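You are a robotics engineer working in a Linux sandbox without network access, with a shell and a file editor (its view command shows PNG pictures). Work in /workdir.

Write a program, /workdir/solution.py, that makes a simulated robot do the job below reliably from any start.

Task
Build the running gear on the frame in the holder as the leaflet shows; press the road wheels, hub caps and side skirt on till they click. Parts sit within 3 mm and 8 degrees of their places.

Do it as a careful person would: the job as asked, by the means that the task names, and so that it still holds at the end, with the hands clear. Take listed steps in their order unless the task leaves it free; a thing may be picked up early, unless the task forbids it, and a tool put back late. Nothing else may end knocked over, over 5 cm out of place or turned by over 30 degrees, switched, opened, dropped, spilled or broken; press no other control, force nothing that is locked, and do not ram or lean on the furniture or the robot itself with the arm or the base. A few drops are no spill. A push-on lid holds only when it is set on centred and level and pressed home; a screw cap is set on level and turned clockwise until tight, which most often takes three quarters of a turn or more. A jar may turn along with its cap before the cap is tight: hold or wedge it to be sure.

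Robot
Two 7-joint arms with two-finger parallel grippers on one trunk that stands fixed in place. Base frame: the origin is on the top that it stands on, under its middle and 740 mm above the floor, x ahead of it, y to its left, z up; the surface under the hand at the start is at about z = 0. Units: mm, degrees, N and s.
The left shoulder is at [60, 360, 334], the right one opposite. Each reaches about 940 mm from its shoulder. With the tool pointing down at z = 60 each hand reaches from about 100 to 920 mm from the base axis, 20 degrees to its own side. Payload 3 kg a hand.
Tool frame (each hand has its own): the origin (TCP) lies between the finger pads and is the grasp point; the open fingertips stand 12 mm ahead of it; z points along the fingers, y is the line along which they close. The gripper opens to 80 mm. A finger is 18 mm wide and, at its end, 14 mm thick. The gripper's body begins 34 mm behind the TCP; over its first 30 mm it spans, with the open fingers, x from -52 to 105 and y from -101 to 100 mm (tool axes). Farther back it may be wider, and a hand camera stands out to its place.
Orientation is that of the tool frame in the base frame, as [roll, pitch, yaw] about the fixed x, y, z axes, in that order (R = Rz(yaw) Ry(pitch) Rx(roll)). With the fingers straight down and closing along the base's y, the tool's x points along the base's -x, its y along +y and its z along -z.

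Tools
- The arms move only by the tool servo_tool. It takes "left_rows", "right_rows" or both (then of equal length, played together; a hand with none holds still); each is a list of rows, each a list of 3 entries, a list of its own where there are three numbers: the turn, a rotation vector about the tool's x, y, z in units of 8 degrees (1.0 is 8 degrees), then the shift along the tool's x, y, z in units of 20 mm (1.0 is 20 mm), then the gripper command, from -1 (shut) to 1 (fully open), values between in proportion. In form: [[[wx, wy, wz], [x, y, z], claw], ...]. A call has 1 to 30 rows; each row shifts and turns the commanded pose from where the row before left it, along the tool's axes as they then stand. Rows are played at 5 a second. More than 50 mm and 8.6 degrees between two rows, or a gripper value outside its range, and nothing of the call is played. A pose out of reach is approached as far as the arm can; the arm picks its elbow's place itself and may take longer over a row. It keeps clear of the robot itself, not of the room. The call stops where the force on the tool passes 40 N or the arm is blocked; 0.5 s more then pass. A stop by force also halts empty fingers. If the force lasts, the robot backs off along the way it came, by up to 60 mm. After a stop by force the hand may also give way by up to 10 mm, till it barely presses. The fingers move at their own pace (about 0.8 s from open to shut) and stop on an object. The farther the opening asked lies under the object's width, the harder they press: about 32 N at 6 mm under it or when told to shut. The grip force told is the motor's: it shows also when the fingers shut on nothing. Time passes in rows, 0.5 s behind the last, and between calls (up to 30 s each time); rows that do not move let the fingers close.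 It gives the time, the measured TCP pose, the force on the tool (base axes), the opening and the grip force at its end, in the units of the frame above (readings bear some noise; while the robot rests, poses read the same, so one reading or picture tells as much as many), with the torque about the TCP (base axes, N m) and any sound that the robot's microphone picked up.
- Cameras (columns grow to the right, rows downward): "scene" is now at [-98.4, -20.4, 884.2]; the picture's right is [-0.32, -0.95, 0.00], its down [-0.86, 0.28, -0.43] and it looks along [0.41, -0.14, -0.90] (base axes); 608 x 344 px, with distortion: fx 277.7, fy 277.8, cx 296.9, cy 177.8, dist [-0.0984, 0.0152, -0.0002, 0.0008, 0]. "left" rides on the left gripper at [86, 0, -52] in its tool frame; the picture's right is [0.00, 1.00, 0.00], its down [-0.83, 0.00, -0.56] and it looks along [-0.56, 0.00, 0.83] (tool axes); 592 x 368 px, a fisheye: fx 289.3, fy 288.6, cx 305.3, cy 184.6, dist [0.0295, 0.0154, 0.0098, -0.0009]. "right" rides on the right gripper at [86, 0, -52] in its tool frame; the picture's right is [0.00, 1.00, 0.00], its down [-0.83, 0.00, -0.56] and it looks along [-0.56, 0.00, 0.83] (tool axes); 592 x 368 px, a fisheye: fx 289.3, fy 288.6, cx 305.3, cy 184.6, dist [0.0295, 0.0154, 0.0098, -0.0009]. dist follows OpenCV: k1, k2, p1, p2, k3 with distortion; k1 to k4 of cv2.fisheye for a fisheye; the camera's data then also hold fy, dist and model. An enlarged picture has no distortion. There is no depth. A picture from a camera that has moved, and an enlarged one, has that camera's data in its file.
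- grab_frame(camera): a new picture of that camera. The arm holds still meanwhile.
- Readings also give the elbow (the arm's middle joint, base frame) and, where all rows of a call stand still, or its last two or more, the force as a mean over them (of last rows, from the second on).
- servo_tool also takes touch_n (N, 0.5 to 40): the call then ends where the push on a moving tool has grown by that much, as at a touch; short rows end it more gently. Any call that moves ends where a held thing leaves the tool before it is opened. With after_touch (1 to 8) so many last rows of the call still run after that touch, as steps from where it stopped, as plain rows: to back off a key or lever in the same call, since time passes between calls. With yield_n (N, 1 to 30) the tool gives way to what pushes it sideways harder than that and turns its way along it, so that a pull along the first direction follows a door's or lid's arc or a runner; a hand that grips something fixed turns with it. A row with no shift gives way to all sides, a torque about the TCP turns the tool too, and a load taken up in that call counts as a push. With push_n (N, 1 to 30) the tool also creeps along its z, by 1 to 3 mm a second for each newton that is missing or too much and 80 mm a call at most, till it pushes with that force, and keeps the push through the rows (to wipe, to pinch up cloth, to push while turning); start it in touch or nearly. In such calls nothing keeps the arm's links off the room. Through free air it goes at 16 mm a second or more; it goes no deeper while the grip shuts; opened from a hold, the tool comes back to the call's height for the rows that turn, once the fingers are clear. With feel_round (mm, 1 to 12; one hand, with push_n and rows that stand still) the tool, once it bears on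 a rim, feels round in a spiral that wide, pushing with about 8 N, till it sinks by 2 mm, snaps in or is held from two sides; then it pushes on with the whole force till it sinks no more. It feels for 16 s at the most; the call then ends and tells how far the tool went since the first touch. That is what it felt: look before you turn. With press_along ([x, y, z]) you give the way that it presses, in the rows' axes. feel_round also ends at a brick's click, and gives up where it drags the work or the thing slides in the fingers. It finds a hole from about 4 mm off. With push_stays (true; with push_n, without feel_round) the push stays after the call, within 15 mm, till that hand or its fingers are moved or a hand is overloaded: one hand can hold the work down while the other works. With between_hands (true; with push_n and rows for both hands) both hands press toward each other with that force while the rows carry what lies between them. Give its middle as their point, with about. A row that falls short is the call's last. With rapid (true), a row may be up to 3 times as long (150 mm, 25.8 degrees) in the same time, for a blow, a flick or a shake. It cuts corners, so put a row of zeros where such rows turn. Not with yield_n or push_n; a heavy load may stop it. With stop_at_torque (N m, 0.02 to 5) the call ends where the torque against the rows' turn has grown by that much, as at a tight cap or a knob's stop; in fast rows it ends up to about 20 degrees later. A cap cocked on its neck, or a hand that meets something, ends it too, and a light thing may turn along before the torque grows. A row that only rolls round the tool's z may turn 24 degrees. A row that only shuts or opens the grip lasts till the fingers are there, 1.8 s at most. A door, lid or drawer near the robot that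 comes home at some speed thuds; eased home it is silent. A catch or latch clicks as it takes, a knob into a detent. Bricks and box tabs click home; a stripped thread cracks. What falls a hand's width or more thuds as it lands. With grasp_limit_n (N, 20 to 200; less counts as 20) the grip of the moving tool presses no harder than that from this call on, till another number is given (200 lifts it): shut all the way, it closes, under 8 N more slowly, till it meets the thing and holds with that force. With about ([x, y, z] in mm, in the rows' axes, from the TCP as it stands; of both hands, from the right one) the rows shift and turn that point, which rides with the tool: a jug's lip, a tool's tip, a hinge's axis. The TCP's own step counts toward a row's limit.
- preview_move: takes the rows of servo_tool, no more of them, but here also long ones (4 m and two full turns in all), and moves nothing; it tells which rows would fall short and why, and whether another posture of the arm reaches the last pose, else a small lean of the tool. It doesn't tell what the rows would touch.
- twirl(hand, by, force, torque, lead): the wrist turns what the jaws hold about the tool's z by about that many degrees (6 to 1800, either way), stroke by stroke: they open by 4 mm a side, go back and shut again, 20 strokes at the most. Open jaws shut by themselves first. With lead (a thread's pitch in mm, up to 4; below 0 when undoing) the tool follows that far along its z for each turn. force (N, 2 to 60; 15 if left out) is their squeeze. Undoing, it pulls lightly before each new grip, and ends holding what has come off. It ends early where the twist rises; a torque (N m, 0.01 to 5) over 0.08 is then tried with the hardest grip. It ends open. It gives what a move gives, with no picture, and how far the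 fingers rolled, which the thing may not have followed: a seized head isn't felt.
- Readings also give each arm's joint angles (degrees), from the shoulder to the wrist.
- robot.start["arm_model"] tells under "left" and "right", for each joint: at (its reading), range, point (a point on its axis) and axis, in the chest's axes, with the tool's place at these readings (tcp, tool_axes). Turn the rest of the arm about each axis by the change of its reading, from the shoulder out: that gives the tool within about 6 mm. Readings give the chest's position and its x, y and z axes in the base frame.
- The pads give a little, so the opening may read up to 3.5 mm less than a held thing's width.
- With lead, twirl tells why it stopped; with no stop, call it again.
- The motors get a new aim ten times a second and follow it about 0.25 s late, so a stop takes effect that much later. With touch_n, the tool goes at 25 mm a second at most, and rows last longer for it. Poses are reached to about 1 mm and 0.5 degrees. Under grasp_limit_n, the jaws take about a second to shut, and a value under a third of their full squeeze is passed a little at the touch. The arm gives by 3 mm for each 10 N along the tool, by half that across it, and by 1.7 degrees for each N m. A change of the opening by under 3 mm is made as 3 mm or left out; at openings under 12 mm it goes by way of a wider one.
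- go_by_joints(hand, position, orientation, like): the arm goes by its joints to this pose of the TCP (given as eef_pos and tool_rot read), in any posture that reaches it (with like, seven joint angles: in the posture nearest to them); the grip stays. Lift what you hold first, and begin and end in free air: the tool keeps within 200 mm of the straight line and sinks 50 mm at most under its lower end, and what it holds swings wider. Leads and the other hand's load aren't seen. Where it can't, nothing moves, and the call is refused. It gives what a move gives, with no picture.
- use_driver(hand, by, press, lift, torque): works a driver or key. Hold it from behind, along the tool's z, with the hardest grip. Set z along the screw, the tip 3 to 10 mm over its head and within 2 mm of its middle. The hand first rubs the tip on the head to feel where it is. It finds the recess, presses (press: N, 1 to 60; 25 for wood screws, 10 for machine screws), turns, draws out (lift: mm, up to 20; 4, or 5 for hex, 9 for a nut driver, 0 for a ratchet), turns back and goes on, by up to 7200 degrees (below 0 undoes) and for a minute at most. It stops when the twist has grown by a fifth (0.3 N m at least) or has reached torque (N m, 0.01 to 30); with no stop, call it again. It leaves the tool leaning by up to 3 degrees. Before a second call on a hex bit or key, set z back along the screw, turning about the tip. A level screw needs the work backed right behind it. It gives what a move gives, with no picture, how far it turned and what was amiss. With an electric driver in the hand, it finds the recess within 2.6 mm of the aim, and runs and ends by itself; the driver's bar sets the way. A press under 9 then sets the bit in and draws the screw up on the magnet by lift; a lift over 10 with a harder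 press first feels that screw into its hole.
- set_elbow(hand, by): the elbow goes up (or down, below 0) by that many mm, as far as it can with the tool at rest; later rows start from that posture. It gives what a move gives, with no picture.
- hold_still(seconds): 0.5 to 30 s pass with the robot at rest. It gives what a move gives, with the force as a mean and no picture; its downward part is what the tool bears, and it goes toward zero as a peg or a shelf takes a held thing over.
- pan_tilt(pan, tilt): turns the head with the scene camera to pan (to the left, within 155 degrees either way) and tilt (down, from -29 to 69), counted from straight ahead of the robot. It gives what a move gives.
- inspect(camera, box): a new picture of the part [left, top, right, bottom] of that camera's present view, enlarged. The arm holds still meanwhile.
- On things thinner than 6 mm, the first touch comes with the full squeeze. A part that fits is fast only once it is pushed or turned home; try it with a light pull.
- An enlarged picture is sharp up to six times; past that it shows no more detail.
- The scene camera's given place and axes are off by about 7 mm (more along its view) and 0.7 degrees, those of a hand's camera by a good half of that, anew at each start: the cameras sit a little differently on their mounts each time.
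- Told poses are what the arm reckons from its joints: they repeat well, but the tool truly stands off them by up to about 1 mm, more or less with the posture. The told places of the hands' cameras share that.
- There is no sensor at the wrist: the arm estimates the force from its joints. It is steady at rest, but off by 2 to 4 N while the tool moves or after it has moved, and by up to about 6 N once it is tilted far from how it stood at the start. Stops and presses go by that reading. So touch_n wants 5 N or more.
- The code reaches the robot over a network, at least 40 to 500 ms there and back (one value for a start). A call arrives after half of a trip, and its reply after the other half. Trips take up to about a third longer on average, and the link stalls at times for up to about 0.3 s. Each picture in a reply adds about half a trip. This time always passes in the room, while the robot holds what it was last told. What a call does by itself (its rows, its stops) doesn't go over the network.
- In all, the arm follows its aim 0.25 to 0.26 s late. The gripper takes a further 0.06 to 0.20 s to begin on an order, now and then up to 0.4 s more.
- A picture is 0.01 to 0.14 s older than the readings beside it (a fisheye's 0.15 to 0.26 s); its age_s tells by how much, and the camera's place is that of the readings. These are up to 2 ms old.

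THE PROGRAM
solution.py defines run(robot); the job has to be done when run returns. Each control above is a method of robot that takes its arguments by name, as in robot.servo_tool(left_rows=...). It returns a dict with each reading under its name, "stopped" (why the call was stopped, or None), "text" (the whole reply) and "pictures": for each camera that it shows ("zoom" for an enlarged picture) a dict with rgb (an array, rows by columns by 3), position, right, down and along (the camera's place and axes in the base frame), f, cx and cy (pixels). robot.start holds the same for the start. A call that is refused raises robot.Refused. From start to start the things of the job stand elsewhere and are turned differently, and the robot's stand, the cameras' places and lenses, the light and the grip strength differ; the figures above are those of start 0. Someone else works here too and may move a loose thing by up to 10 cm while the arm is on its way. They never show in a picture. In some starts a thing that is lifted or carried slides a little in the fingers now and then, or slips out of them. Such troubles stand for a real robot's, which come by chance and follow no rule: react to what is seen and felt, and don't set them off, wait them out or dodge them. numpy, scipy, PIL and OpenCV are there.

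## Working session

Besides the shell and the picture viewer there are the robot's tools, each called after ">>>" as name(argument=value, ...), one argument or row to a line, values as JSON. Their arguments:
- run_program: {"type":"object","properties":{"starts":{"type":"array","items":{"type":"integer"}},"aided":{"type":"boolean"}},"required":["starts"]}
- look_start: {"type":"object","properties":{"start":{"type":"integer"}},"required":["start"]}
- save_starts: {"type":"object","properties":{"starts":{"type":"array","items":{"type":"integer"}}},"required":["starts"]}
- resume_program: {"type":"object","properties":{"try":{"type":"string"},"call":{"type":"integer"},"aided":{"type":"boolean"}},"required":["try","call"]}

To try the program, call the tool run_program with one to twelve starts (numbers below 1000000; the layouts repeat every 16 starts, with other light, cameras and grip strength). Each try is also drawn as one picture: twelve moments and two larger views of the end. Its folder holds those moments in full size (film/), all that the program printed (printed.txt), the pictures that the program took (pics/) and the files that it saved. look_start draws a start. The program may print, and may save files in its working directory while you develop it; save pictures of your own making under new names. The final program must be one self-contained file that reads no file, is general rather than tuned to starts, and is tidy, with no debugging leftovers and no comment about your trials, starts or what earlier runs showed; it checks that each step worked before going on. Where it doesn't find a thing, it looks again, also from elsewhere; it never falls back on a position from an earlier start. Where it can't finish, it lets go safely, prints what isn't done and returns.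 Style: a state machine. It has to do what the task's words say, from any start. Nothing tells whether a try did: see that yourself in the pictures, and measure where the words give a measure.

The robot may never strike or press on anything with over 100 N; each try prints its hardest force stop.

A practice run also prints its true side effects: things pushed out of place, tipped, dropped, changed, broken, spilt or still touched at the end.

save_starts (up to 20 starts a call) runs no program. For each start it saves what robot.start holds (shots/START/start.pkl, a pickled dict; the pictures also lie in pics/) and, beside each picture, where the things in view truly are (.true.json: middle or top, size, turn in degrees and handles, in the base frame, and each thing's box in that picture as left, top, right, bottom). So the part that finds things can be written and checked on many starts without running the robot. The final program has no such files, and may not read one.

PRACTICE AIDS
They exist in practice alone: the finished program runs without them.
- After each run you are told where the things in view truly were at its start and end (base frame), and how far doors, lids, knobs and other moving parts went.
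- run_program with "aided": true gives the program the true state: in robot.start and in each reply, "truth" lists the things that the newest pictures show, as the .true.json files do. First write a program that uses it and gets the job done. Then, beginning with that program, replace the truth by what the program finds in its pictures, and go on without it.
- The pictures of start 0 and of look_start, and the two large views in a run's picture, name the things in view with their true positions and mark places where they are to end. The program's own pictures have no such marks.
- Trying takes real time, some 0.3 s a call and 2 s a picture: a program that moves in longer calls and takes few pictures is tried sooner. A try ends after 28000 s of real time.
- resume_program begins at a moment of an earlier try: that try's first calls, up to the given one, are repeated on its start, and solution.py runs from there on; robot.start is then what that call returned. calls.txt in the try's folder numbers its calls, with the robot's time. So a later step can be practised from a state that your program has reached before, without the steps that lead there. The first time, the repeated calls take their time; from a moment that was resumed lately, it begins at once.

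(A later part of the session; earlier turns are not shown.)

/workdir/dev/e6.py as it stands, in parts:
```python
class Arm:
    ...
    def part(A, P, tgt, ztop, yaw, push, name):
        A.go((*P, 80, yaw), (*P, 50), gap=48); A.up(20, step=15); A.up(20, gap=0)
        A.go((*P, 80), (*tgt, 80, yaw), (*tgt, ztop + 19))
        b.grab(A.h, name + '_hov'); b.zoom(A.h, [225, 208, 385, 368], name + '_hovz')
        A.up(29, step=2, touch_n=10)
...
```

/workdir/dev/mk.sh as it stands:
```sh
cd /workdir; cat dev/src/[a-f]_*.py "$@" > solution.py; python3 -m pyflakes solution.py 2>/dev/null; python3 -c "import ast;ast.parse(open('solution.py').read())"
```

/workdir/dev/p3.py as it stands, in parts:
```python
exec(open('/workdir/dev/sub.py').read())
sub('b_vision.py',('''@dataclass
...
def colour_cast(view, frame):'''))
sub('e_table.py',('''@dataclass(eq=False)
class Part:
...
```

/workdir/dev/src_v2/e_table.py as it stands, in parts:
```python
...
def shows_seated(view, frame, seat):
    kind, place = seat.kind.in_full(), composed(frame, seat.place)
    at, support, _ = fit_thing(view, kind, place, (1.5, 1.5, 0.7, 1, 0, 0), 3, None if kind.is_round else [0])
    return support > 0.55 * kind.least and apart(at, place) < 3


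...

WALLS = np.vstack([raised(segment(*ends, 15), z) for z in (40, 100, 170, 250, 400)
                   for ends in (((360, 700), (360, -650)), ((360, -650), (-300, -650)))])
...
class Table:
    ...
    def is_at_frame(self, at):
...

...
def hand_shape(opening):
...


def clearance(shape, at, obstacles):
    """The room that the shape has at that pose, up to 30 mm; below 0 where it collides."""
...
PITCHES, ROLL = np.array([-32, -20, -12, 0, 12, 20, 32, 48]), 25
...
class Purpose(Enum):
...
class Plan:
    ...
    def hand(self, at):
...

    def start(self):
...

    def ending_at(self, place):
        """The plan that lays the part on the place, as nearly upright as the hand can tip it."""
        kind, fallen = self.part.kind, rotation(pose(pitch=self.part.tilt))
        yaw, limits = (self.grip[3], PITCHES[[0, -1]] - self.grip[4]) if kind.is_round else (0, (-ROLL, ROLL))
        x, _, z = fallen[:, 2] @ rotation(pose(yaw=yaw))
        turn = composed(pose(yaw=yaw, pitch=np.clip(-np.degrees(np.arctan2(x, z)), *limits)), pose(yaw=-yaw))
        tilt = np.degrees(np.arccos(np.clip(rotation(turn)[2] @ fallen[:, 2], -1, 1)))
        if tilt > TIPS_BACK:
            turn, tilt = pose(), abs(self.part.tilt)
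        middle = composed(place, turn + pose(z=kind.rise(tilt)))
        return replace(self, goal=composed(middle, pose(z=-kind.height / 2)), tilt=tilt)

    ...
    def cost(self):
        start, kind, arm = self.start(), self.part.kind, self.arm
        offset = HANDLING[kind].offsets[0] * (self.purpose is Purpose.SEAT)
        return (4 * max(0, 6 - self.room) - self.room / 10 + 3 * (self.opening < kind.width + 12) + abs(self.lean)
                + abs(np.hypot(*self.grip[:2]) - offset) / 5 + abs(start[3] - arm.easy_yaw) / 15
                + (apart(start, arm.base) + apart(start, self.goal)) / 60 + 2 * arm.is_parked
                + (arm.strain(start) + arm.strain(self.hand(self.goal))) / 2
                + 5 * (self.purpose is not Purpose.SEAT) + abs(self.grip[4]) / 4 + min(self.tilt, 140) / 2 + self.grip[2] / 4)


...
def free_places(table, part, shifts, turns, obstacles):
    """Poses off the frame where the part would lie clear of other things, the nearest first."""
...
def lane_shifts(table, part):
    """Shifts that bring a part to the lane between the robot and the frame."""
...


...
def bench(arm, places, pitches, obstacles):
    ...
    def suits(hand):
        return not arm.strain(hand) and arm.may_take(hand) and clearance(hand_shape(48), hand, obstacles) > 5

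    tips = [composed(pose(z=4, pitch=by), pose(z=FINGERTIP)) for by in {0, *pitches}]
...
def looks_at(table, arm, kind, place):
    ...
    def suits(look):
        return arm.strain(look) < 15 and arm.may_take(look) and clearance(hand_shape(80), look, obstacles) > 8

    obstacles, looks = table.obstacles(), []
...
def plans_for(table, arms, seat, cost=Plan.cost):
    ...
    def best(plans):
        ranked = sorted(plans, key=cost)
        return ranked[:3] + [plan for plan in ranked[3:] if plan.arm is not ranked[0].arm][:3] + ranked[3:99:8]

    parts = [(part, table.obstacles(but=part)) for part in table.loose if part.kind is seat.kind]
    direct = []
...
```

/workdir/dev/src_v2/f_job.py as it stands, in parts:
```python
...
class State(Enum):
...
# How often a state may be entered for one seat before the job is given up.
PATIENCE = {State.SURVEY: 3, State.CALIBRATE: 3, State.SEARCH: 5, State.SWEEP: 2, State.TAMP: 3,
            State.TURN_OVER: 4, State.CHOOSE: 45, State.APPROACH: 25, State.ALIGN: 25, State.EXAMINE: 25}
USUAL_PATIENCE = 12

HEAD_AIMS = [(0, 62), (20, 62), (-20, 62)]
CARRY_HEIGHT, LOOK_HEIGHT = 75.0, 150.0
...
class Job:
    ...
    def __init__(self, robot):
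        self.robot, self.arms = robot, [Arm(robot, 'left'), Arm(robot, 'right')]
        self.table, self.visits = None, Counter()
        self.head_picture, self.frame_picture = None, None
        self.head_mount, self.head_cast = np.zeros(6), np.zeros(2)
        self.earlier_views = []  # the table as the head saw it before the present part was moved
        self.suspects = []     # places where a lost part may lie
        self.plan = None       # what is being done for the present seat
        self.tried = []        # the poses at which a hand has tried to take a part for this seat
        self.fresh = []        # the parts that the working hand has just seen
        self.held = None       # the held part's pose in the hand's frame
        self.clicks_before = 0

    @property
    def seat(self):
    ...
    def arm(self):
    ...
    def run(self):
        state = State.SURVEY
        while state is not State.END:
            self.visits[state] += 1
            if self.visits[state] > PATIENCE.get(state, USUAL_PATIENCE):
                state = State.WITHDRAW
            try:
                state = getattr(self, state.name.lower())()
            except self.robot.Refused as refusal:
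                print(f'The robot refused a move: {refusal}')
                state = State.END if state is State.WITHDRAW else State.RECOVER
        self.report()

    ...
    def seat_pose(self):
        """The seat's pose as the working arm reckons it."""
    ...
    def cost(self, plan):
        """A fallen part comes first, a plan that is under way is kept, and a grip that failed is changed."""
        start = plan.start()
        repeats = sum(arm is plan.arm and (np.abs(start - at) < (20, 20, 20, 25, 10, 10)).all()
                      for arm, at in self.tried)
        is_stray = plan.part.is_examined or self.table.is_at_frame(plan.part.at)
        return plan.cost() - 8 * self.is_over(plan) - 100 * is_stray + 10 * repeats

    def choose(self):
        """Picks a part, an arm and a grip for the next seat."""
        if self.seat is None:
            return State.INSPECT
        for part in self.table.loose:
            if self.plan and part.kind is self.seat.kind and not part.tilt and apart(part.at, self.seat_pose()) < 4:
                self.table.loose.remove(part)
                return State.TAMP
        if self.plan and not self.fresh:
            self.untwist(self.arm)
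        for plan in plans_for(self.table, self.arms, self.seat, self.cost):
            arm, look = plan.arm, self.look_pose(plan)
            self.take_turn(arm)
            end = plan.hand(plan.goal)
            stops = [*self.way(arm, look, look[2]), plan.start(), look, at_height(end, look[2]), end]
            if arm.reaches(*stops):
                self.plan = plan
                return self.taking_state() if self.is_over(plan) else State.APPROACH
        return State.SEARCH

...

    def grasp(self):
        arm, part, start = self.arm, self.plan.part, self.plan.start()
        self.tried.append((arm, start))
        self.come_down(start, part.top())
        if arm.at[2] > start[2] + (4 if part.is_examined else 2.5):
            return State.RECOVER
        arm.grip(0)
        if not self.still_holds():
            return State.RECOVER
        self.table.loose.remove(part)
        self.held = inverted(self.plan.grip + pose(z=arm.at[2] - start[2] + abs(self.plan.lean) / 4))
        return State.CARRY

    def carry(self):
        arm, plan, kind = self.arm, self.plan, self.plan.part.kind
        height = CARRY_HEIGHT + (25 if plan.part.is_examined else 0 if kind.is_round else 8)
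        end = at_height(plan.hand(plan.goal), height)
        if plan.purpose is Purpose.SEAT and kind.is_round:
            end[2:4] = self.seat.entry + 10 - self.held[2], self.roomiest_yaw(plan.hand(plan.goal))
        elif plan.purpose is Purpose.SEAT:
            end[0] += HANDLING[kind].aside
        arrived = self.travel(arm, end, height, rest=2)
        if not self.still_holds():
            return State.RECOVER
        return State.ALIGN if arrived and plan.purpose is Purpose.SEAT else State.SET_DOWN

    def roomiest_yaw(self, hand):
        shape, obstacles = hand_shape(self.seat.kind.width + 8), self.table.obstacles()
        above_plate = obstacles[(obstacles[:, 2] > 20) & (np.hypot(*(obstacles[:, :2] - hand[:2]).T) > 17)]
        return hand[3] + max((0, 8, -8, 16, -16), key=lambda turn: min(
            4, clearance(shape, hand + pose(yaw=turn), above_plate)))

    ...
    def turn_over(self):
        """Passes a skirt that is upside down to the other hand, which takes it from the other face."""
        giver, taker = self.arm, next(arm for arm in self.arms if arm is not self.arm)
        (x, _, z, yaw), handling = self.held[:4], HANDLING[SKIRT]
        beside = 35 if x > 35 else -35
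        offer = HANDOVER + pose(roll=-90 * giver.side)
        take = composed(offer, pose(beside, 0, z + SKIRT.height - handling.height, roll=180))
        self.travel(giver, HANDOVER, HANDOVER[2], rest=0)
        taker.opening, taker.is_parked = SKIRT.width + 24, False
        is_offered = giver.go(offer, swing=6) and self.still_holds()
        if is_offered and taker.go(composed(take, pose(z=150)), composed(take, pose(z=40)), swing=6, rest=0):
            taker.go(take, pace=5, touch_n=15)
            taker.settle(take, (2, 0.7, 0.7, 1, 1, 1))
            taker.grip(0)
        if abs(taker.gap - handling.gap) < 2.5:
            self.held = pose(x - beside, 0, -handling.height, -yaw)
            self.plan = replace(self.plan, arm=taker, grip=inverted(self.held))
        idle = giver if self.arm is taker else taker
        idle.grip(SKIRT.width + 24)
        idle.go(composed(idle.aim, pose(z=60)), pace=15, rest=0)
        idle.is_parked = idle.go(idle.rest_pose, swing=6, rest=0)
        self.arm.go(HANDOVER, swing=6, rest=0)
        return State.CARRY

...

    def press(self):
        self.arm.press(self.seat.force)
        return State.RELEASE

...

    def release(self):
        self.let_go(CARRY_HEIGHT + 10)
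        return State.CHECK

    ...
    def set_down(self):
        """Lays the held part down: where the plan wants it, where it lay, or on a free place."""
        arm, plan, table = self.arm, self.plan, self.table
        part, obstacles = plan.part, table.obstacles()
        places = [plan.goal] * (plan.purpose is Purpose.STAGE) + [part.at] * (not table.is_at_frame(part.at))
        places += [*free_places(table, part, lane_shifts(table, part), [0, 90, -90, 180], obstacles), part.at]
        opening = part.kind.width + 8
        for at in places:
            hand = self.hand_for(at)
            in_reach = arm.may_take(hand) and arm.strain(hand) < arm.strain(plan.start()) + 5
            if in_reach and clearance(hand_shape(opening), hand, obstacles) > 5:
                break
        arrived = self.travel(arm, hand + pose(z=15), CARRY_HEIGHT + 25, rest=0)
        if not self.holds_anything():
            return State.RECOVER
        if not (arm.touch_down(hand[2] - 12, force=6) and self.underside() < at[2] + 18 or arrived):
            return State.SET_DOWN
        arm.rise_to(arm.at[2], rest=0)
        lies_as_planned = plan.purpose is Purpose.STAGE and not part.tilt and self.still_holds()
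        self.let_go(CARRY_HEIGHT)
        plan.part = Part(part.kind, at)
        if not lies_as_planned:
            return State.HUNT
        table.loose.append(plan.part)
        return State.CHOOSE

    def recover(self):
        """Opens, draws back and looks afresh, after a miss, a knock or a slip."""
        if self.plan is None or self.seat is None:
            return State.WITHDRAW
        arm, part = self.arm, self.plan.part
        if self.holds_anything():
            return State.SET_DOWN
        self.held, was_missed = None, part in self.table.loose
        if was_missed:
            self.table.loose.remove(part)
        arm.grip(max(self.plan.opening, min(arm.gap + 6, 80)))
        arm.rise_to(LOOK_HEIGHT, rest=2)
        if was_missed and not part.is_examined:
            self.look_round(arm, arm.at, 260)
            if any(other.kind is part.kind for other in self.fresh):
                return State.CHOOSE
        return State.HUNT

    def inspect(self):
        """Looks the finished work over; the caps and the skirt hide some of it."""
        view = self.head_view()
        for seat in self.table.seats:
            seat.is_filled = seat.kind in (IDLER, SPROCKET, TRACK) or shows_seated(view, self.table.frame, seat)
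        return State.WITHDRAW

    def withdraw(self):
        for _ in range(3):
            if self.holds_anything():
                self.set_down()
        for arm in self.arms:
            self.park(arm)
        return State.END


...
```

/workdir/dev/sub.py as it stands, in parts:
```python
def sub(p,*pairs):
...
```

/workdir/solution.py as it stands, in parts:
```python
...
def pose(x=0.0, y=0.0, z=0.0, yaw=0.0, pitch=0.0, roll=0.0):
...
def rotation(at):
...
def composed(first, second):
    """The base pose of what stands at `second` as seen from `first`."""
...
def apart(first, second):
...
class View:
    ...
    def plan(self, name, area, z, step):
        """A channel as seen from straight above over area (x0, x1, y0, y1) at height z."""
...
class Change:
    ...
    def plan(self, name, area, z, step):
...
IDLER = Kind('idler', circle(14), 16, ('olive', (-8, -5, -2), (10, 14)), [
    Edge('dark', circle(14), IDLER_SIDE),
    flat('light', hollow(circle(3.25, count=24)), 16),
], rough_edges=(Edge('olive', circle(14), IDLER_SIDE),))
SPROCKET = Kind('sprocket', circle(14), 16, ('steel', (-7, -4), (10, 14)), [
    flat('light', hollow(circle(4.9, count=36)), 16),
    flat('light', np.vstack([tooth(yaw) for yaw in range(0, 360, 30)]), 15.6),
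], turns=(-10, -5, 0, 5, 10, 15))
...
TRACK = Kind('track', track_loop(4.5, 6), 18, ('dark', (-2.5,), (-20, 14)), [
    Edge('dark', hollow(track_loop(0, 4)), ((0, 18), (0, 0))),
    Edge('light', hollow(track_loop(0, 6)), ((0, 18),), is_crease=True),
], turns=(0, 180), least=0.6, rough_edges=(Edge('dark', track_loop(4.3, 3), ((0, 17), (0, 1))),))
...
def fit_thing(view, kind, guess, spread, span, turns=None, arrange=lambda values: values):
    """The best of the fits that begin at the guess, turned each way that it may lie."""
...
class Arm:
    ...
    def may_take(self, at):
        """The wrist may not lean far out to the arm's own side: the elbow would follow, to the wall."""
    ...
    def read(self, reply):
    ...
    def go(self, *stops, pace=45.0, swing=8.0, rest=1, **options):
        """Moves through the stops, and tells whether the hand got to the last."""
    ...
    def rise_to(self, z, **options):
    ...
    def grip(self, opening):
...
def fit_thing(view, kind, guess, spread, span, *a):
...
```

```bash
cd /workdir && python3 - <<'E'
exec(open('dev/sub.py').read())
sub('e_table.py',
("""    at, support, _ = fit_thing(view, kind, place, (1.5, 1.5, 0.7, 1, 0, 0), 3, None if kind.is_round else [0])
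""","""    turns = None if kind.is_round else [0]
    at, support, _ = fit_thing(view, kind, place, (1.5, 1.5, 0.7, 1, 0, 0), 3, turns)
"""),
("""        yaw, limits = (self.grip[3], PITCHES[[0, -1]] - self.grip[4]) if kind.is_round else (0, (-ROLL, ROLL))
        x, _, z = fallen[:, 2] @ rotation(pose(yaw=yaw))
        turn = composed(pose(yaw=yaw, pitch=np.clip(-np.degrees(np.arctan2(x, z)), *limits)), pose(yaw=-yaw))
""","""        yaw, limits = 0, (-ROLL, ROLL)
        if kind.is_round:
            yaw, limits = self.grip[3], PITCHES[[0, -1]] - self.grip[4]
        x, _, z = fallen[:, 2] @ rotation(pose(yaw=yaw))
        pitch = np.clip(-np.degrees(np.arctan2(x, z)), *limits)
        turn = composed(pose(yaw=yaw, pitch=pitch), pose(yaw=-yaw))
"""),
("""        return (4 * max(0, 6 - self.room) - self.room / 10 + 3 * (self.opening < kind.width + 12) + abs(self.lean)
                + abs(np.hypot(*self.grip[:2]) - offset) / 5 + abs(start[3] - arm.easy_yaw) / 15
                + (apart(start, arm.base) + apart(start, self.goal)) / 60 + 2 * arm.is_parked
                + (arm.strain(start) + arm.strain(self.hand(self.goal))) / 2
                + 5 * (self.purpose is not Purpose.SEAT) + abs(self.grip[4]) / 4 + min(self.tilt, 140) / 2 + self.grip[2] / 4)
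""","""        tightness = 4 * max(0, 6 - self.room) - self.room / 10 + 3 * (self.opening < kind.width + 12)
        odd_grip = (abs(self.lean) + abs(np.hypot(*self.grip[:2]) - offset) / 5
                    + (abs(self.grip[4]) + self.grip[2]) / 4)
        way = (abs(start[3] - arm.easy_yaw) / 15 + 2 * arm.is_parked
               + (apart(start, arm.base) + apart(start, self.goal)) / 60)
        strain = (arm.strain(start) + arm.strain(self.hand(self.goal))) / 2
        work_left = 5 * (self.purpose is not Purpose.SEAT) + min(self.tilt, 140) / 2
        return tightness + odd_grip + way + strain + work_left
"""),
("""        return not arm.strain(hand) and arm.may_take(hand) and clearance(hand_shape(48), hand, obstacles) > 5
""","""        in_reach = not arm.strain(hand) and arm.may_take(hand)
        return in_reach and clearance(hand_shape(48), hand, obstacles) > 5
"""),
("""        return arm.strain(look) < 15 and arm.may_take(look) and clearance(hand_shape(80), look, obstacles) > 8
""","""        in_reach = arm.strain(look) < 15 and arm.may_take(look)
        return in_reach and clearance(hand_shape(80), look, obstacles) > 8
"""),
("""        ranked = sorted(plans, key=cost)
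        return ranked[:3] + [plan for plan in ranked[3:] if plan.arm is not ranked[0].arm][:3] + ranked[3:99:8]
""","""        ranked = sorted(plans, key=cost)
        by_other_arm = [plan for plan in ranked[3:] if plan.arm is not ranked[0].arm]
        return ranked[:3] + by_other_arm[:3] + ranked[3:99:8]
"""),
("""WALLS = np.vstack(""","""# The hands keep within these bounds beyond the holder and to its right, where the room has walls.
WALLS = np.vstack("""),
)
sub('f_job.py',
("""PATIENCE = {State.SURVEY: 3, State.CALIBRATE: 3, State.SEARCH: 5, State.SWEEP: 2, State.TAMP: 3,
            State.TURN_OVER: 4, State.CHOOSE: 45, State.APPROACH: 25, State.ALIGN: 25, State.EXAMINE: 25}
""","""PATIENCE = {
    State.SURVEY: 3, State.CALIBRATE: 3, State.SEARCH: 5, State.SWEEP: 2, State.EXAMINE: 25,
    State.CHOOSE: 45, State.APPROACH: 25, State.ALIGN: 25, State.TURN_OVER: 4, State.TAMP: 3,
}
"""),
("""        self.suspects = []     # places where a lost part may lie
        self.plan = None       # what is being done for the present seat
        self.tried = []        # the poses at which a hand has tried to take a part for this seat
        self.fresh = []        # the parts that the working hand has just seen
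        self.held = None       # the held part's pose in the hand's frame
        self.clicks_before = 0
""","""        self.suspects = []       # places where a lost part may lie
        self.plan = None         # what is being done for the present seat
        self.tried = []          # the poses at which a hand has tried to take a part for this seat
        self.fresh = []          # the parts that the working hand has just seen
        self.held = None         # the held part's pose in the hand's frame
        self.clicks_before = 0   # the clicks that the working arm had made before this part went on
"""),
("""            except self.robot.Refused as refusal:
                print(f'The robot refused a move: {refusal}')
""","""            except (self.robot.Refused, ValueError, cv2.error) as fault:
                print(f'The step {state.name} broke off: {fault}')
"""),
('''"""A fallen part comes first, a plan that is under way is kept, and a grip that failed is changed."""''',
 '''"""A fallen part comes first, a plan under way is kept, and a grip that failed is changed."""'''),
("""        for part in self.table.loose:
            if self.plan and part.kind is self.seat.kind and not part.tilt and apart(part.at, self.seat_pose()) < 4:
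                self.table.loose.remove(part)
                return State.TAMP
""","""        for part in filter(self.lies_on_seat, self.table.loose):
            self.table.loose.remove(part)
            return State.TAMP
"""),
("""    def choose(self):
""","""    def lies_on_seat(self, part):
        \"\"\"Tells whether a loose part has come to lie on the present seat, and only needs pressing.\"\"\"
        fits = self.plan is not None and part.kind is self.seat.kind and not part.tilt
        return fits and apart(part.at, self.seat_pose()) < 4

    def choose(self):
"""),
("""        if is_offered and taker.go(composed(take, pose(z=150)), composed(take, pose(z=40)), swing=6, rest=0):
""","""        if is_offered and taker.go(*(composed(take, pose(z=back)) for back in (150, 40)), swing=6, rest=0):
"""),
("""        places = [plan.goal] * (plan.purpose is Purpose.STAGE) + [part.at] * (not table.is_at_frame(part.at))
        places += [*free_places(table, part, lane_shifts(table, part), [0, 90, -90, 180], obstacles), part.at]
        opening = part.kind.width + 8
        for at in places:
""","""        places = [plan.goal] if plan.purpose is Purpose.STAGE else []
        places += [] if table.is_at_frame(part.at) else [part.at]
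        places += free_places(table, part, lane_shifts(table, part), [0, 90, -90, 180], obstacles)
        opening = part.kind.width + 8
        for at in [*places, part.at]:
"""),
("""        arm.rise_to(LOOK_HEIGHT, rest=2)
        if was_missed""","""        arm.rise_to(max(arm.aim[2], LOOK_HEIGHT), rest=2)
        if was_missed"""),
("""            seat.is_filled = seat.kind in (IDLER, SPROCKET, TRACK) or shows_seated(view, self.table.frame, seat)
""","""            if seat.kind not in (IDLER, SPROCKET, TRACK):
                seat.is_filled = shows_seated(view, self.table.frame, seat)
"""),
("""        for part in filter(self.lies_on_seat, self.table.loose):
            self.table.loose.remove(part)
            return State.TAMP
""","""        placed = next(filter(self.lies_on_seat, self.table.loose), None)
        if placed:
            self.table.loose.remove(placed)
            return State.TAMP
"""),
("""    def grasp(self):
""","""    def grasp(self):
        \"\"\"Takes the part, and checks by the fingers' gap that it is held.\"\"\"
"""),
("""    def carry(self):
""","""    def carry(self):
        \"\"\"Brings the held part to above its goal, and checks that it is still held.\"\"\"
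"""),
("""    def roomiest_yaw(self, hand):
""","""    def roomiest_yaw(self, hand):
        \"\"\"A yaw near the hand's at which its fingers clear the parts beside the seat.\"\"\"
"""),
("""    def press(self):
""","""    def press(self):
        \"\"\"Presses the part home.\"\"\"
"""),
("""    def release(self):
""","""    def release(self):
        \"\"\"Leaves the part on its seat.\"\"\"
"""),
("""    def withdraw(self):
""","""    def withdraw(self):
        \"\"\"Lays down what is still held, and takes both hands clear.\"\"\"
"""),
)
E
sh dev/mk.sh && awk 'length > 108 {print FNR": "length}' solution.py; sed -n '/def turn_over/,/return State.CARRY/p' solution.py | head -20; grep -n "Job(\|^def run" solution.py; grep -n "set_down" runs/034_start49/log.txt | tail -5 | cut -c1-200
```

```text
    def turn_over(self):
        """Passes a skirt that is upside down to the other hand, which takes it from the other face."""
        giver, taker = self.arm, next(arm for arm in self.arms if arm is not self.arm)
        (x, _, z, yaw), handling = self.held[:4], HANDLING[SKIRT]
        beside = 35 if x > 35 else -35
        offer = HANDOVER + pose(roll=-90 * giver.side)
        take = composed(offer, pose(beside, 0, z + SKIRT.height - handling.height, roll=180))
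        self.travel(giver, HANDOVER, HANDOVER[2], rest=0)
        taker.opening, taker.is_parked = SKIRT.width + 24, False
        is_offered = giver.go(offer, swing=6) and self.still_holds()
        if is_offered and taker.go(*(composed(take, pose(z=back)) for back in (150, 40)), swing=6, rest=0):
            taker.go(take, pace=5, touch_n=15)
            taker.settle(take, (2, 0.7, 0.7, 1, 1, 1))
            taker.grip(0)
        if abs(taker.gap - handling.gap) < 2.5:
            self.held = pose(x - beside, 0, -handling.height, -yaw)
            self.plan = replace(self.plan, arm=taker, grip=inverted(self.held))
        idle = giver if self.arm is taker else taker
        idle.grip(SKIRT.width + 24)
        idle.go(composed(idle.aim, pose(z=60)), pace=15, rest=0)
1827:def run(robot):
1828:    Job(robot).run()
237: 858.8 #422-428 set_down -> HUNT at [ 454.6 -378.7   74.3   89.9   31.9    0. ] gap 35.8 tw 0
248: 917.6 #447-453 set_down -> HUNT at [ 454.8 -379.1   75.2   90.    47.9    0.1] gap 36.5 tw 0
259: 972.7 #473-479 set_down -> HUNT at [ 461.  -381.4   74.7   76.3  -20.     0. ] gap 36.5 tw 0
```

```bash
cd /workdir && cat dev/fl.sh; sh dev/fl.sh 034_start49 170 | tail -42
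```

```text
#!/bin/sh
# fl.sh RUN: the lines about fallen parts
grep -E "FAKE|hunt ->|examine ->|STAGE|-> (RECOVER|SET_DOWN|SWEEP|SEARCH|TAMP|WITHDRAW|HUNT)|preview|left the tool" /workdir/runs/$1/log.txt | grep -v "recover -> HUNT\|carry -> SET_DOWN\|calibrate" | sed 's/  */ /g; s/\[ /[/g; s/\. / /g; s/\.\]/]/g; s/\.[0-9] / /g; s/ part-seat.*//' | cut -c1-${2:-200}
 517 #289-296 examine -> CHOOSE sprocket [541 -383 4 0 -0 0 ] tilt 180
 517 #296-296 choose -> SEARCH sprocket STAGE left part [542 -381 5 0 ] start [535 -377 21 -210 48 0 ] open 34 room 0 end [599 408 17 -135 48 0 ] tilt 180>180
 532 #301-302 choose -> APPROACH sprocket STAGE right part [541 -383 4 0 ] start [535 -376 20 135 48 0 ] open 34 room 0 end [455 -351 21 90 48 0 ] tilt 180>180
 560 #303-307 grasp -> RECOVER at [534 -376 24 134 48 -1.1] gap 33 tw 1
 570 #309-314 hunt -> EXAMINE [542 -381 6 0 ] [358 -107 13 0 ] [358 87 13 0 ] [541 -383 4 0 ]
 FAKE truth [544 -381 6] yaw -69 tilt 180
 582 #314-321 examine -> CHOOSE sprocket [544 -382 5 0 -0 0 ] tilt 180
 601 #321-324 choose -> APPROACH sprocket STAGE left part [544 -382 5 0 ] start [536 -377 21 -210 48 0 ] open 34 room 1 end [599 408 17 -135 48 0 ] tilt 180>180
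 614 #325-330 grasp -> RECOVER at [536 -378 28 -209 48 0.3] gap 33 tw 0
 624 #332-337 hunt -> EXAMINE [542 -384 6 0 ] [358 -107 13 0 ] [356 87 13 0 ] [544 -382 5 0 ]
 FAKE truth [542 -384 6] yaw -70 tilt 180
 635 #337-344 examine -> CHOOSE sprocket [542 -384 4 0 0 0 ] tilt 180
 635 #344-344 choose -> SEARCH sprocket STAGE left part [544 -382 5 0 ] start [536 -377 21 -210 48 0 ] open 34 room 1 end [599 408 17 -135 48 0 ] tilt 180>180
 651 #344-349 search -> HUNT spro[542 -384 4.6] idle[423 333 6 ] hub [343 328 6 ] hub [388 -371 6 ] trac[182 41 2 183.3] side[501 14 2 187.6]
 651 #349-352 hunt -> EXAMINE [358 -107 13 0 ] [358 87 13 0 ] [358 10 13 0 ] [544 -382 5 0 ]
 FAKE truth [542 -384 6] yaw -70 tilt 180
 679 #352-359 examine -> EXAMINE sprocket [542 -384 4 0 0 0 ] tilt 180
 FAKE truth [542 -384 6] yaw -70 tilt 180
 701 #359-368 examine -> EXAMINE sprocket [542 -384 4 0 0 0 ] tilt 180
 FAKE truth [542 -384 6] yaw -70 tilt 180
 721 #368-375 examine -> EXAMINE sprocket [542 -384 4 0 0 0 ] tilt 180
 FAKE truth [542 -384 6] yaw -70 tilt 180
 744 #375-384 examine -> EXAMINE sprocket [542 -384 4 0 0 0 ] tilt 180
 744 #384-384 examine -> SEARCH sprocket [542 -384 4 0 0 0 ] tilt 180
 757 #389-390 choose -> APPROACH sprocket STAGE right part [542 -384 4 0 ] start [537 -380 20 -45 -32 0 ] open 34 room 0 end [486 -535 18 180 -32 0 ] tilt 180>180
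 785 #391-395 grasp -> RECOVER at [538 -379 26 -45 -31 0.5] gap 34 tw 1
 795 #397-402 hunt -> EXAMINE [544 -384 6 0 ] [358 -107 13 0 ] [358 87 13 0 ] [542 -384 4 0 ]
 FAKE truth [545 -383 6] yaw -70 tilt 180
 807 #402-409 examine -> CHOOSE sprocket [544 -384 5 0 -0 0 ] tilt 180
 807 #409-409 choose -> SEARCH sprocket STAGE right part [542 -384 4 0 ] start [537 -380 20 -45 -32 0 ] open 34 room 0 end [486 -535 18 180 -32 0 ] tilt 180>180
 819 #414-415 choose -> APPROACH sprocket STAGE right part [544 -384 5 0 ] start [540 -380 21 135 32 -0 ] open 34 room 0 end [455 -379 22 90 32 -0 ] tilt 180>180
 858 #422-428 set_down -> HUNT at [454 -378 74 89 31 0 ] gap 35 tw 0
 864 #428-433 hunt -> EXAMINE [454 -384 6 0 ] [358 -107 13 0 ] [358 87 13 0 ] [455 -385 6 -45 ]
 FAKE truth [455 -385 6] yaw 246 tilt 180
 876 #433-440 examine -> CHOOSE sprocket [454 -386 5 0 -0 0 ] tilt 180
 876 #440-441 choose -> APPROACH sprocket STAGE right part [454 -386 5 0 ] start [456 -390 21 105 -20 0 ] open 44 room 8 end [455 -379 28 90 48 0 ] tilt 180>112
 917 #447-453 set_down -> HUNT at [454 -379 75 90 47 0.1] gap 36 tw 0
 924 #453-458 hunt -> EXAMINE [463 -378 6 0 ] [358 -107 13 0 ] [358 87 13 0 ] [455 -392 19 -5.7]
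 FAKE truth [462 -377 11] yaw -90 tilt 90
 936 #458-465 examine -> CHOOSE sprocket [462 -377 11 91 -0 0 ] tilt -92
 936 #465-466 choose -> APPROACH sprocket STAGE right part [462 -377 11 91.2] start [461 -381 21 76 -20 0 ] open 44 room 8 end [455 -385 24 90 48 -0 ] tilt -92>28
 972 #473-479 set_down -> HUNT at [461 -381 74 76 -20 0 ] gap 36 tw 0
```

```bash
cd /workdir && tail -14 runs/034_start49/log.txt | cut -c1-200; cat > /tmp/cfg.py <<'E'
SEED = 77
CHANCE = lambda kind: 0.22 if kind.is_round else 0.15
E
sh dev/mk.sh dev/dbg.py dev/tumble.py /tmp/cfg.py
```

```text
      #449 {'touch_n': 6} pos [ 455.7 -379.3   28.5] F [0.1 0.5 0.9] gap 26.5 heard None stop stopped in row 7 (right hand): the force on the tool changed by as much as was asked; the commanded pose n
 917.6 #447-453 set_down -> HUNT at [ 454.8 -379.1   75.2   90.    47.9    0.1] gap 36.5 tw 0
 924.3 #453-458 hunt -> EXAMINE [ 463.4 -378.7    6.     0. ] [ 358.3 -107.6   13.     0. ] [358.3  87.9  13.    0. ] [ 455.3 -392.9   19.    -5.7]
      FAKE truth [ 462. -377.   11.] yaw -90.0 tilt 90
 936.2 #458-465 examine -> CHOOSE sprocket [ 462.2 -377.5   11.2   91.2   -0.     0. ] tilt -92
 936.2 #465-466 choose -> APPROACH sprocket STAGE right part [ 462.2 -377.5   11.2   91.2] start [ 461.2 -381.5   21.    76.2  -20.     0. ] open 44 room 8.7 end [ 455.3 -385.3   24.1   90.    48.    
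 952.0 #466-467 approach -> GRASP 
      #469 {'touch_n': 7.0} pos [ 460.7 -381.7   50.3] F [0.9 0.6 1.9] gap 44.0 heard None stop None
      #471 {'touch_n': 7.0} pos [ 461.6 -381.2   20.8] F [0.4 1.9 0.3] gap 44.0 heard None stop None
 959.1 #467-472 grasp -> CARRY at [ 461.7 -381.3   20.9   76.2  -20.     0.2] gap 26.5 tw 0 part-seat [  81.2 -227.2   -3.8]
 963.0 #472-473 carry -> SET_DOWN at [ 455.  -385.5  100.1   90.2   47.8    0.3] gap 26.5 tw 0 part-seat [  73.6 -242.8   77.6]
      #475 {'touch_n': 6} pos [ 460.6 -382.1   21.1] F [ 0.1  1.  -0.8] gap 26.5 heard None stop stopped in row 7 (right hand): the force on the tool changed by as much as was asked; the commanded pos
 972.7 #473-479 set_down -> HUNT at [ 461.  -381.4   74.7   76.3  -20.     0. ] gap 36.5 tw 0
 978.4 #479-481 withdraw -> END at [ 399.7 -380.1  450.    90.1    0.3   -0. ] gap 36.5 tw 0
```

>>> run_program(
  starts=[49,47,52,55,58,60,61,62],
  aided=true,
)

```text
start 49: the program ran to its end; ended at 628 s after 403 calls; force stops 0; side effects: none; picture: runs/036_start49/film.png
truly, at the start (base frame, mm): smooth idler middle [423.0, 333.0, 14.0], turned -87.0 degrees; toothed sprocket middle [463.0, -362.0, 14.0], turned -85.0 degrees; moulded track middle [184.0, 42.0, 9.0], turned 93.0 degrees; big road wheel middle [308.0, 254.0, 14.0], turned -87.0 degrees; big road wheel middle [388.0, 259.0, 14.0], turned -87.0 degrees; big road wheel middle [468.0, 264.0, 14.0], turned -87.0 degrees; big road wheel middle [338.0, -301.0, 14.0], turned -85.0 degrees; big road wheel middle [417.0, -294.0, 14.0], turned -85.0 degrees; big road wheel middle [497.0, -287.0, 14.0], turned -85.0 degrees; hub cap middle [343.0, 328.0, 11.0], turned -87.0 degrees; hub cap middle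 [384.0, -369.0, 11.0], turned -85.0 degrees; side skirt middle [501.0, 15.0, 6.0], turned 98.0 degrees; leaflet middle [650.0, 10.0, 133.0], turned -91.0 degrees; blue kitting tray middle [385.0, 295.0, 7.0], turned -87.0 degrees; track side frame middle [380.0, -10.0, 25.0], turned -90.0 degrees
truly, at the end (base frame, mm): smooth idler middle [381.0, 129.0, 23.0], turned -86.0 degrees; toothed sprocket middle [381.0, -149.0, 23.0], turned -77.0 degrees; moulded track middle [373.0, -10.0, 23.0], turned -90.0 degrees; big road wheel middle [369.0, -110.0, 23.0], turned -103.0 degrees; big road wheel middle [369.0, 10.0, 23.0], turned -66.0 degrees; big road wheel middle [369.0, 50.0, 23.0], turned -86.0 degrees; big road wheel middle [369.0, -70.0, 23.0], turned -74.0 degrees; big road wheel middle [369.0, 90.0, 23.0], turned -68.0 degrees; big road wheel middle [369.0, -30.0, 23.0], turned -85.0 degrees; hub cap middle [381.0, 129.0, 37.0], turned -70.0 degrees; hub cap middle [381.0, -149.0, 37.0], turned -71.0 degrees; side skirt middle [400.0, -10.0, 38.0], turned -90.0 degrees; blue kitting tray middle [420.0, -330.0, 7.0], turned -85.0 degrees
The running gear is complete.

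start 47: the program ran to its end; ended at 2513 s after 1019 calls; force stops 0; side effects: none; picture: runs/036_start47/film.png
truly, at the start (base frame, mm): smooth idler middle [388.0, 439.0, 14.0], turned -88.0 degrees; toothed sprocket middle [313.0, -337.0, 14.0], turned -92.0 degrees; moulded track middle [211.0, 15.0, 10.0], turned -63.0 degrees; big road wheel middle [271.0, 362.0, 14.0], turned -88.0 degrees; big road wheel middle [351.0, 365.0, 14.0], turned -88.0 degrees; big road wheel middle [431.0, 369.0, 14.0], turned -88.0 degrees; big road wheel middle [195.0, -261.0, 14.0], turned -92.0 degrees; big road wheel middle [275.0, -264.0, 14.0], turned -92.0 degrees; big road wheel middle [355.0, -266.0, 14.0], turned -92.0 degrees; hub cap middle [308.0, 436.0, 11.0], turned -88.0 degrees; side skirt middle [503.0, 12.0, 6.0], turned -93.0 degrees; leaflet middle [645.0, 37.0, 133.0], turned -91.0 degrees; track side frame middle [380.0, 40.0, 25.0], turned -90.0 degrees; blue kitting tray middle [349.0, 401.0, 7.0], turned -88.0 degrees
truly, at the end (base frame, mm): smooth idler middle [382.0, 179.0, 23.0], turned -146.0 degrees; toothed sprocket middle [382.0, -99.0, 23.0], turned -75.0 degrees; moulded track middle [211.0, 15.0, 10.0], turned -63.0 degrees; big road wheel middle [369.0, 140.0, 23.0], turned -71.0 degrees; big road wheel middle [369.0, 20.0, 23.0], turned -167.0 degrees; big road wheel middle [369.0, 100.0, 23.0], turned 16.0 degrees; big road wheel middle [369.0, -20.0, 23.0], turned -62.0 degrees; big road wheel middle [369.0, -60.0, 23.0], turned -164.0 degrees; big road wheel middle [369.0, 60.0, 23.0], turned -92.0 degrees; hub cap middle [356.0, -81.0, 19.0], turned 94.0 degrees; side skirt middle [503.0, 12.0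, 6.0], turned -93.0 degrees; blue kitting tray middle [349.0, 401.0, 7.0], turned -88.0 degrees
Not done: rear hub cap, track, side skirt

start 52: the program ran to its end; ended at 1387 s after 665 calls; force stops 0; side effects: none; picture: runs/036_start52/film.png
truly, at the start (base frame, mm): smooth idler middle [317.0, 344.0, 14.0], turned -70.0 degrees; toothed sprocket middle [482.0, -399.0, 14.0], turned -96.0 degrees; moulded track middle [199.0, -12.0, 10.0], turned 113.0 degrees; big road wheel middle [230.0, 235.0, 14.0], turned -70.0 degrees; big road wheel middle [305.0, 263.0, 14.0], turned -70.0 degrees; big road wheel middle [380.0, 291.0, 14.0], turned -70.0 degrees; big road wheel middle [370.0, -316.0, 14.0], turned -96.0 degrees; big road wheel middle [450.0, -324.0, 14.0], turned -96.0 degrees; big road wheel middle [529.0, -332.0, 14.0], turned -96.0 degrees; hub cap middle [242.0, 316.0, 11.0], turned -70.0 degrees; hub cap middle [402.0, -391.0, 11.0], turned -96.0 degrees; side skirt middle [497.0, 62.0, 6.0], turned -95.0 degrees; leaflet middle [648.0, -10.0, 133.0], turned -90.0 degrees; blue kitting tray middle [292.0, 297.0, 7.0], turned -70.0 degrees; track side frame middle [380.0, -10.0, 25.0], turned -90.0 degrees; red tape gun middle [158.0, 704.0, 29.0], turned 10.0 degrees
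truly, at the end (base frame, mm): smooth idler middle [381.0, 129.0, 23.0], turned -69.0 degrees; toothed sprocket middle [381.0, -149.0, 23.0], turned -75.0 degrees; moulded track middle [373.0, -10.0, 23.0], turned -90.0 degrees; big road wheel middle [369.0, 90.0, 23.0], turned -90.0 degrees; big road wheel middle [369.0, -110.0, 23.0], turned -62.0 degrees; big road wheel middle [369.0, 10.0, 23.0], turned -71.0 degrees; big road wheel middle [369.0, -70.0, 23.0], turned 137.0 degrees; big road wheel middle [369.0, 50.0, 23.0], turned -96.0 degrees; big road wheel middle [369.0, -30.0, 23.0], turned -96.0 degrees; hub cap middle [381.0, -149.0, 37.0], turned -117.0 degrees; hub cap middle [381.0, 129.0, 37.0], turned -101.0 degrees; side skirt middle [400.0, -10.0, 38.0], turned -90.0 degrees; blue kitting tray middle [446.0, -360.0, 7.0], turned -96.0 degrees
The running gear is complete.

start 55: the program ran to its end; ended at 855 s after 468 calls; force stops 1, the hardest at 40 N; side effects: none; picture: runs/036_start55/film.png
truly, at the start (base frame, mm): smooth idler middle [537.0, 396.0, 14.0], turned -99.0 degrees; toothed sprocket middle [336.0, -332.0, 14.0], turned -98.0 degrees; moulded track middle [238.0, -9.0, 11.0], turned 104.0 degrees; big road wheel middle [408.0, 344.0, 14.0], turned -99.0 degrees; big road wheel middle [487.0, 331.0, 14.0], turned -99.0 degrees; big road wheel middle [566.0, 319.0, 14.0], turned -99.0 degrees; big road wheel middle [226.0, -245.0, 14.0], turned -98.0 degrees; big road wheel middle [305.0, -255.0, 14.0], turned -98.0 degrees; big road wheel middle [385.0, -266.0, 14.0], turned -98.0 degrees; hub cap middle [458.0, 409.0, 11.0], turned -99.0 degrees; side skirt middle [484.0, 39.0, 6.0],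 turned -83.0 degrees; leaflet middle [639.0, -16.0, 133.0], turned -90.0 degrees; track side frame middle [380.0, 40.0, 25.0], turned -90.0 degrees; blue kitting tray middle [492.0, 367.0, 7.0], turned -99.0 degrees
truly, at the end (base frame, mm): smooth idler middle [382.0, 179.0, 23.0], turned -99.0 degrees; toothed sprocket middle [381.0, -99.0, 23.0], turned -96.0 degrees; moulded track middle [374.0, 40.0, 23.0], turned -90.0 degrees; big road wheel middle [370.0, 60.0, 23.0], turned -99.0 degrees; big road wheel middle [370.0, 100.0, 23.0], turned -99.0 degrees; big road wheel middle [370.0, 140.0, 23.0], turned -83.0 degrees; big road wheel middle [369.0, -60.0, 23.0], turned -23.0 degrees; big road wheel middle [369.0, -20.0, 23.0], turned -98.0 degrees; big road wheel middle [370.0, 20.0, 23.0], turned -98.0 degrees; hub cap middle [382.0, 179.0, 37.0], turned -103.0 degrees; hub cap middle [381.0, -99.0, 37.0], turned 166.0 degrees; side skirt middle [401.0, 40.0, 38.0], turned -90.0 degrees
The running gear is complete.

start 58: the program ran to its end; ended at 1276 s after 656 calls; force stops 0; side effects: none; picture: runs/036_start58/film.png
truly, at the start (base frame, mm): smooth idler middle [437.0, 356.0, 14.0], turned -100.0 degrees; toothed sprocket middle [315.0, -369.0, 14.0], turned -93.0 degrees; moulded track middle [120.0, 72.0, 9.0], turned 85.0 degrees; big road wheel middle [306.0, 307.0, 14.0], turned -100.0 degrees; big road wheel middle [385.0, 292.0, 14.0], turned -100.0 degrees; big road wheel middle [463.0, 277.0, 14.0], turned -100.0 degrees; big road wheel middle [199.0, -290.0, 14.0], turned -93.0 degrees; big road wheel middle [279.0, -295.0, 14.0], turned -93.0 degrees; big road wheel middle [359.0, -300.0,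 14.0], turned -93.0 degrees; hub cap middle [359.0, 370.0, 11.0], turned -100.0 degrees; side skirt middle [427.0, -96.0, 6.0], turned 104.0 degrees; leaflet middle [597.0, -30.0, 133.0], turned -92.0 degrees; blue kitting tray middle [391.0, 327.0, 7.0], turned -100.0 degrees; track side frame middle [330.0, -10.0, 25.0], turned -90.0 degrees
truly, at the end (base frame, mm): smooth idler middle [331.0, 128.0, 23.0], turned -101.0 degrees; toothed sprocket middle [331.0, -149.0, 23.0], turned -95.0 degrees; moulded track middle [324.0, -9.0, 23.0], turned -90.0 degrees; big road wheel middle [319.0, -71.0, 23.0], turned -103.0 degrees; big road wheel middle [319.0, 49.0, 23.0], turned -73.0 degrees; big road wheel middle [319.0, 89.0, 23.0], turned 31.0 degrees; big road wheel middle [319.0, -111.0, 23.0], turned -59.0 degrees; big road wheel middle [319.0, -31.0, 23.0], turned -94.0 degrees; big road wheel middle [319.0, 9.0, 23.0], turned -94.0 degrees; hub cap middle [331.0, 128.0, 37.0], turned -103.0 degrees; hub cap middle [331.0, -150.0, 37.0], turned -35.0 degrees; side skirt middle [350.0, -11.0, 38.0], turned -90.0 degrees; blue kitting tray middle [391.0, 327.0, 7.0], turned -100.0 degrees
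The running gear is complete.

start 60: the program ran to its end; ended at 954 s after 478 calls; force stops 0; side effects: none; picture: runs/036_start60/film.png
truly, at the start (base frame, mm): smooth idler middle [401.0, 451.0, 14.0], turned -94.0 degrees; toothed sprocket middle [395.0, -309.0, 14.0], turned -105.0 degrees; moulded track middle [266.0, 112.0, 11.0], turned -90.0 degrees; big road wheel middle [276.0, 388.0, 14.0], turned -94.0 degrees; big road wheel middle [356.0, 382.0, 14.0], turned -94.0 degrees; big road wheel middle [435.0, 377.0, 14.0], turned -94.0 degrees; big road wheel middle [297.0, -209.0, 14.0], turned -105.0 degrees; big road wheel middle [375.0, -229.0, 14.0], turned -105.0 degrees; big road wheel middle [452.0, -249.0, 14.0], turned -105.0 degrees; hub cap middle [321.0, 457.0, 11.0], turned -94.0 degrees; side skirt middle [502.0, 18.0, 6.0], turned -85.0 degrees; leaflet middle [649.0, 82.0, 133.0], turned -89.0 degrees; blue kitting tray middle [358.0, 418.0, 7.0], turned -94.0 degrees; track side frame middle [380.0, 90.0, 25.0], turned -90.0 degrees
truly, at the end (base frame, mm): smooth idler middle [381.0, 229.0, 23.0], turned -94.0 degrees; toothed sprocket middle [381.0, -49.0, 23.0], turned -60.0 degrees; moulded track middle [375.0, 90.0, 23.0], turned -90.0 degrees; big road wheel middle [369.0, -10.0, 23.0], turned -81.0 degrees; big road wheel middle [369.0, 150.0, 23.0], turned -94.0 degrees; big road wheel middle [369.0, 110.0, 23.0], turned -95.0 degrees; big road wheel middle [369.0, 30.0, 23.0], turned -117.0 degrees; big road wheel middle [369.0, 190.0, 23.0], turned -89.0 degrees; big road wheel middle [369.0, 70.0, 23.0], turned -105.0 degrees; hub cap middle [381.0, 229.0, 37.0], turned -95.0 degrees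; hub cap middle [381.0, -49.0, 37.0], turned -105.0 degrees; side skirt middle [400.0, 90.0, 38.0], turned -90.0 degrees; blue kitting tray middle [358.0, 418.0, 7.0], turned -94.0 degrees
The running gear is complete.

start 61: the program ran to its end; ended at 1211 s after 584 calls; force stops 0; side effects: none; picture: runs/036_start61/film.png
truly, at the start (base frame, mm): smooth idler middle [538.0, 411.0, 14.0], turned -97.0 degrees; toothed sprocket middle [335.0, -321.0, 14.0], turned -91.0 degrees; moulded track middle [202.0, -10.0, 10.0], turned 112.0 degrees; big road wheel middle [411.0, 353.0, 14.0], turned -97.0 degrees; big road wheel middle [490.0, 344.0, 14.0], turned -97.0 degrees; big road wheel middle [570.0, 335.0, 14.0], turned -97.0 degrees; big road wheel middle [216.0, -247.0, 14.0], turned -91.0 degrees; big road wheel middle [296.0, -248.0, 14.0], turned -91.0 degrees; big road wheel middle [376.0, -249.0, 14.0], turned -91.0 degrees; hub cap middle [459.0, 420.0, 11.0], turned -97.0 degrees; hub cap middle [255.0, -319.0, 11.0], turned -91.0 degrees; side skirt middle [487.0, 88.0, 6.0], turned 96.0 degrees; leaflet middle [648.0, 40.0, 133.0], turned -90.0 degrees; track side frame middle [380.0, 40.0, 25.0], turned -90.0 degrees; blue kitting tray middle [494.0, 380.0, 7.0], turned -97.0 degrees
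truly, at the end (base frame, mm): smooth idler middle [381.0, 179.0, 23.0], turned -97.0 degrees; toothed sprocket middle [381.0, -99.0, 23.0], turned -52.0 degrees; moulded track middle [375.0, 40.0, 23.0], turned -90.0 degrees; big road wheel middle [369.0, 100.0, 23.0], turned -97.0 degrees; big road wheel middle [369.0, 140.0, 23.0], turned -82.0 degrees; big road wheel middle [369.0, 20.0, 23.0], turned -97.0 degrees; big road wheel middle [369.0, -60.0, 23.0], turned -83.0 degrees; big road wheel middle [369.0, -20.0, 23.0], turned 15.0 degrees; big road wheel middle [369.0, 60.0, 23.0], turned -91.0 degrees; hub cap middle [381.0, 179.0, 37.0], turned -105.0 degrees; hub cap middle [381.0, -99.0, 37.0], turned -61.0 degrees; side skirt middle [400.0, 40.0, 38.0], turned -90.0 degrees
The running gear is complete.

start 62: the program ran to its end; ended at 895 s after 483 calls; force stops 0; side effects: none; picture: runs/036_start62/film.png
truly, at the start (base frame, mm): smooth idler middle [372.0, 355.0, 14.0], turned -97.0 degrees; toothed sprocket middle [325.0, -342.0, 14.0], turned -83.0 degrees; moulded track middle [202.0, 44.0, 10.0], turned -63.0 degrees; big road wheel middle [245.0, 298.0, 14.0], turned -97.0 degrees; big road wheel middle [324.0, 288.0, 14.0], turned -97.0 degrees; big road wheel middle [404.0, 279.0, 14.0], turned -97.0 degrees; big road wheel middle [198.0, -285.0, 14.0], turned -83.0 degrees; big road wheel middle [277.0, -275.0, 14.0], turned -83.0 degrees; big road wheel middle [356.0, -266.0, 14.0], turned -83.0 degrees; hub cap middle [293.0, 365.0, 11.0], turned -97.0 degrees; side skirt middle [481.0, 11.0, 6.0], turned -98.0 degrees; leaflet middle [647.0, 53.0, 133.0], turned -91.0 degrees; track side frame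 middle [380.0, -10.0, 25.0], turned -90.0 degrees; blue kitting tray middle [328.0, 324.0, 7.0], turned -97.0 degrees; red tape gun middle [158.0, 704.0, 29.0], turned 10.0 degrees
truly, at the end (base frame, mm): smooth idler middle [382.0, 128.0, 23.0], turned -97.0 degrees; toothed sprocket middle [382.0, -149.0, 23.0], turned -77.0 degrees; moulded track middle [375.0, -9.0, 23.0], turned -90.0 degrees; big road wheel middle [369.0, -70.0, 23.0], turned -128.0 degrees; big road wheel middle [369.0, 90.0, 23.0], turned -81.0 degrees; big road wheel middle [369.0, 50.0, 23.0], turned -99.0 degrees; big road wheel middle [369.0, -110.0, 23.0], turned -162.0 degrees; big road wheel middle [369.0, -30.0, 23.0], turned -82.0 degrees; big road wheel middle [369.0, 10.0, 23.0], turned -82.0 degrees; hub cap middle [381.0, 129.0, 37.0], turned -100.0 degrees; hub cap middle [381.0, -149.0, 37.0], turned -89.0 degrees; side skirt middle [400.0, -10.0, 38.0], turned -90.0 degrees
The running gear is complete.
```

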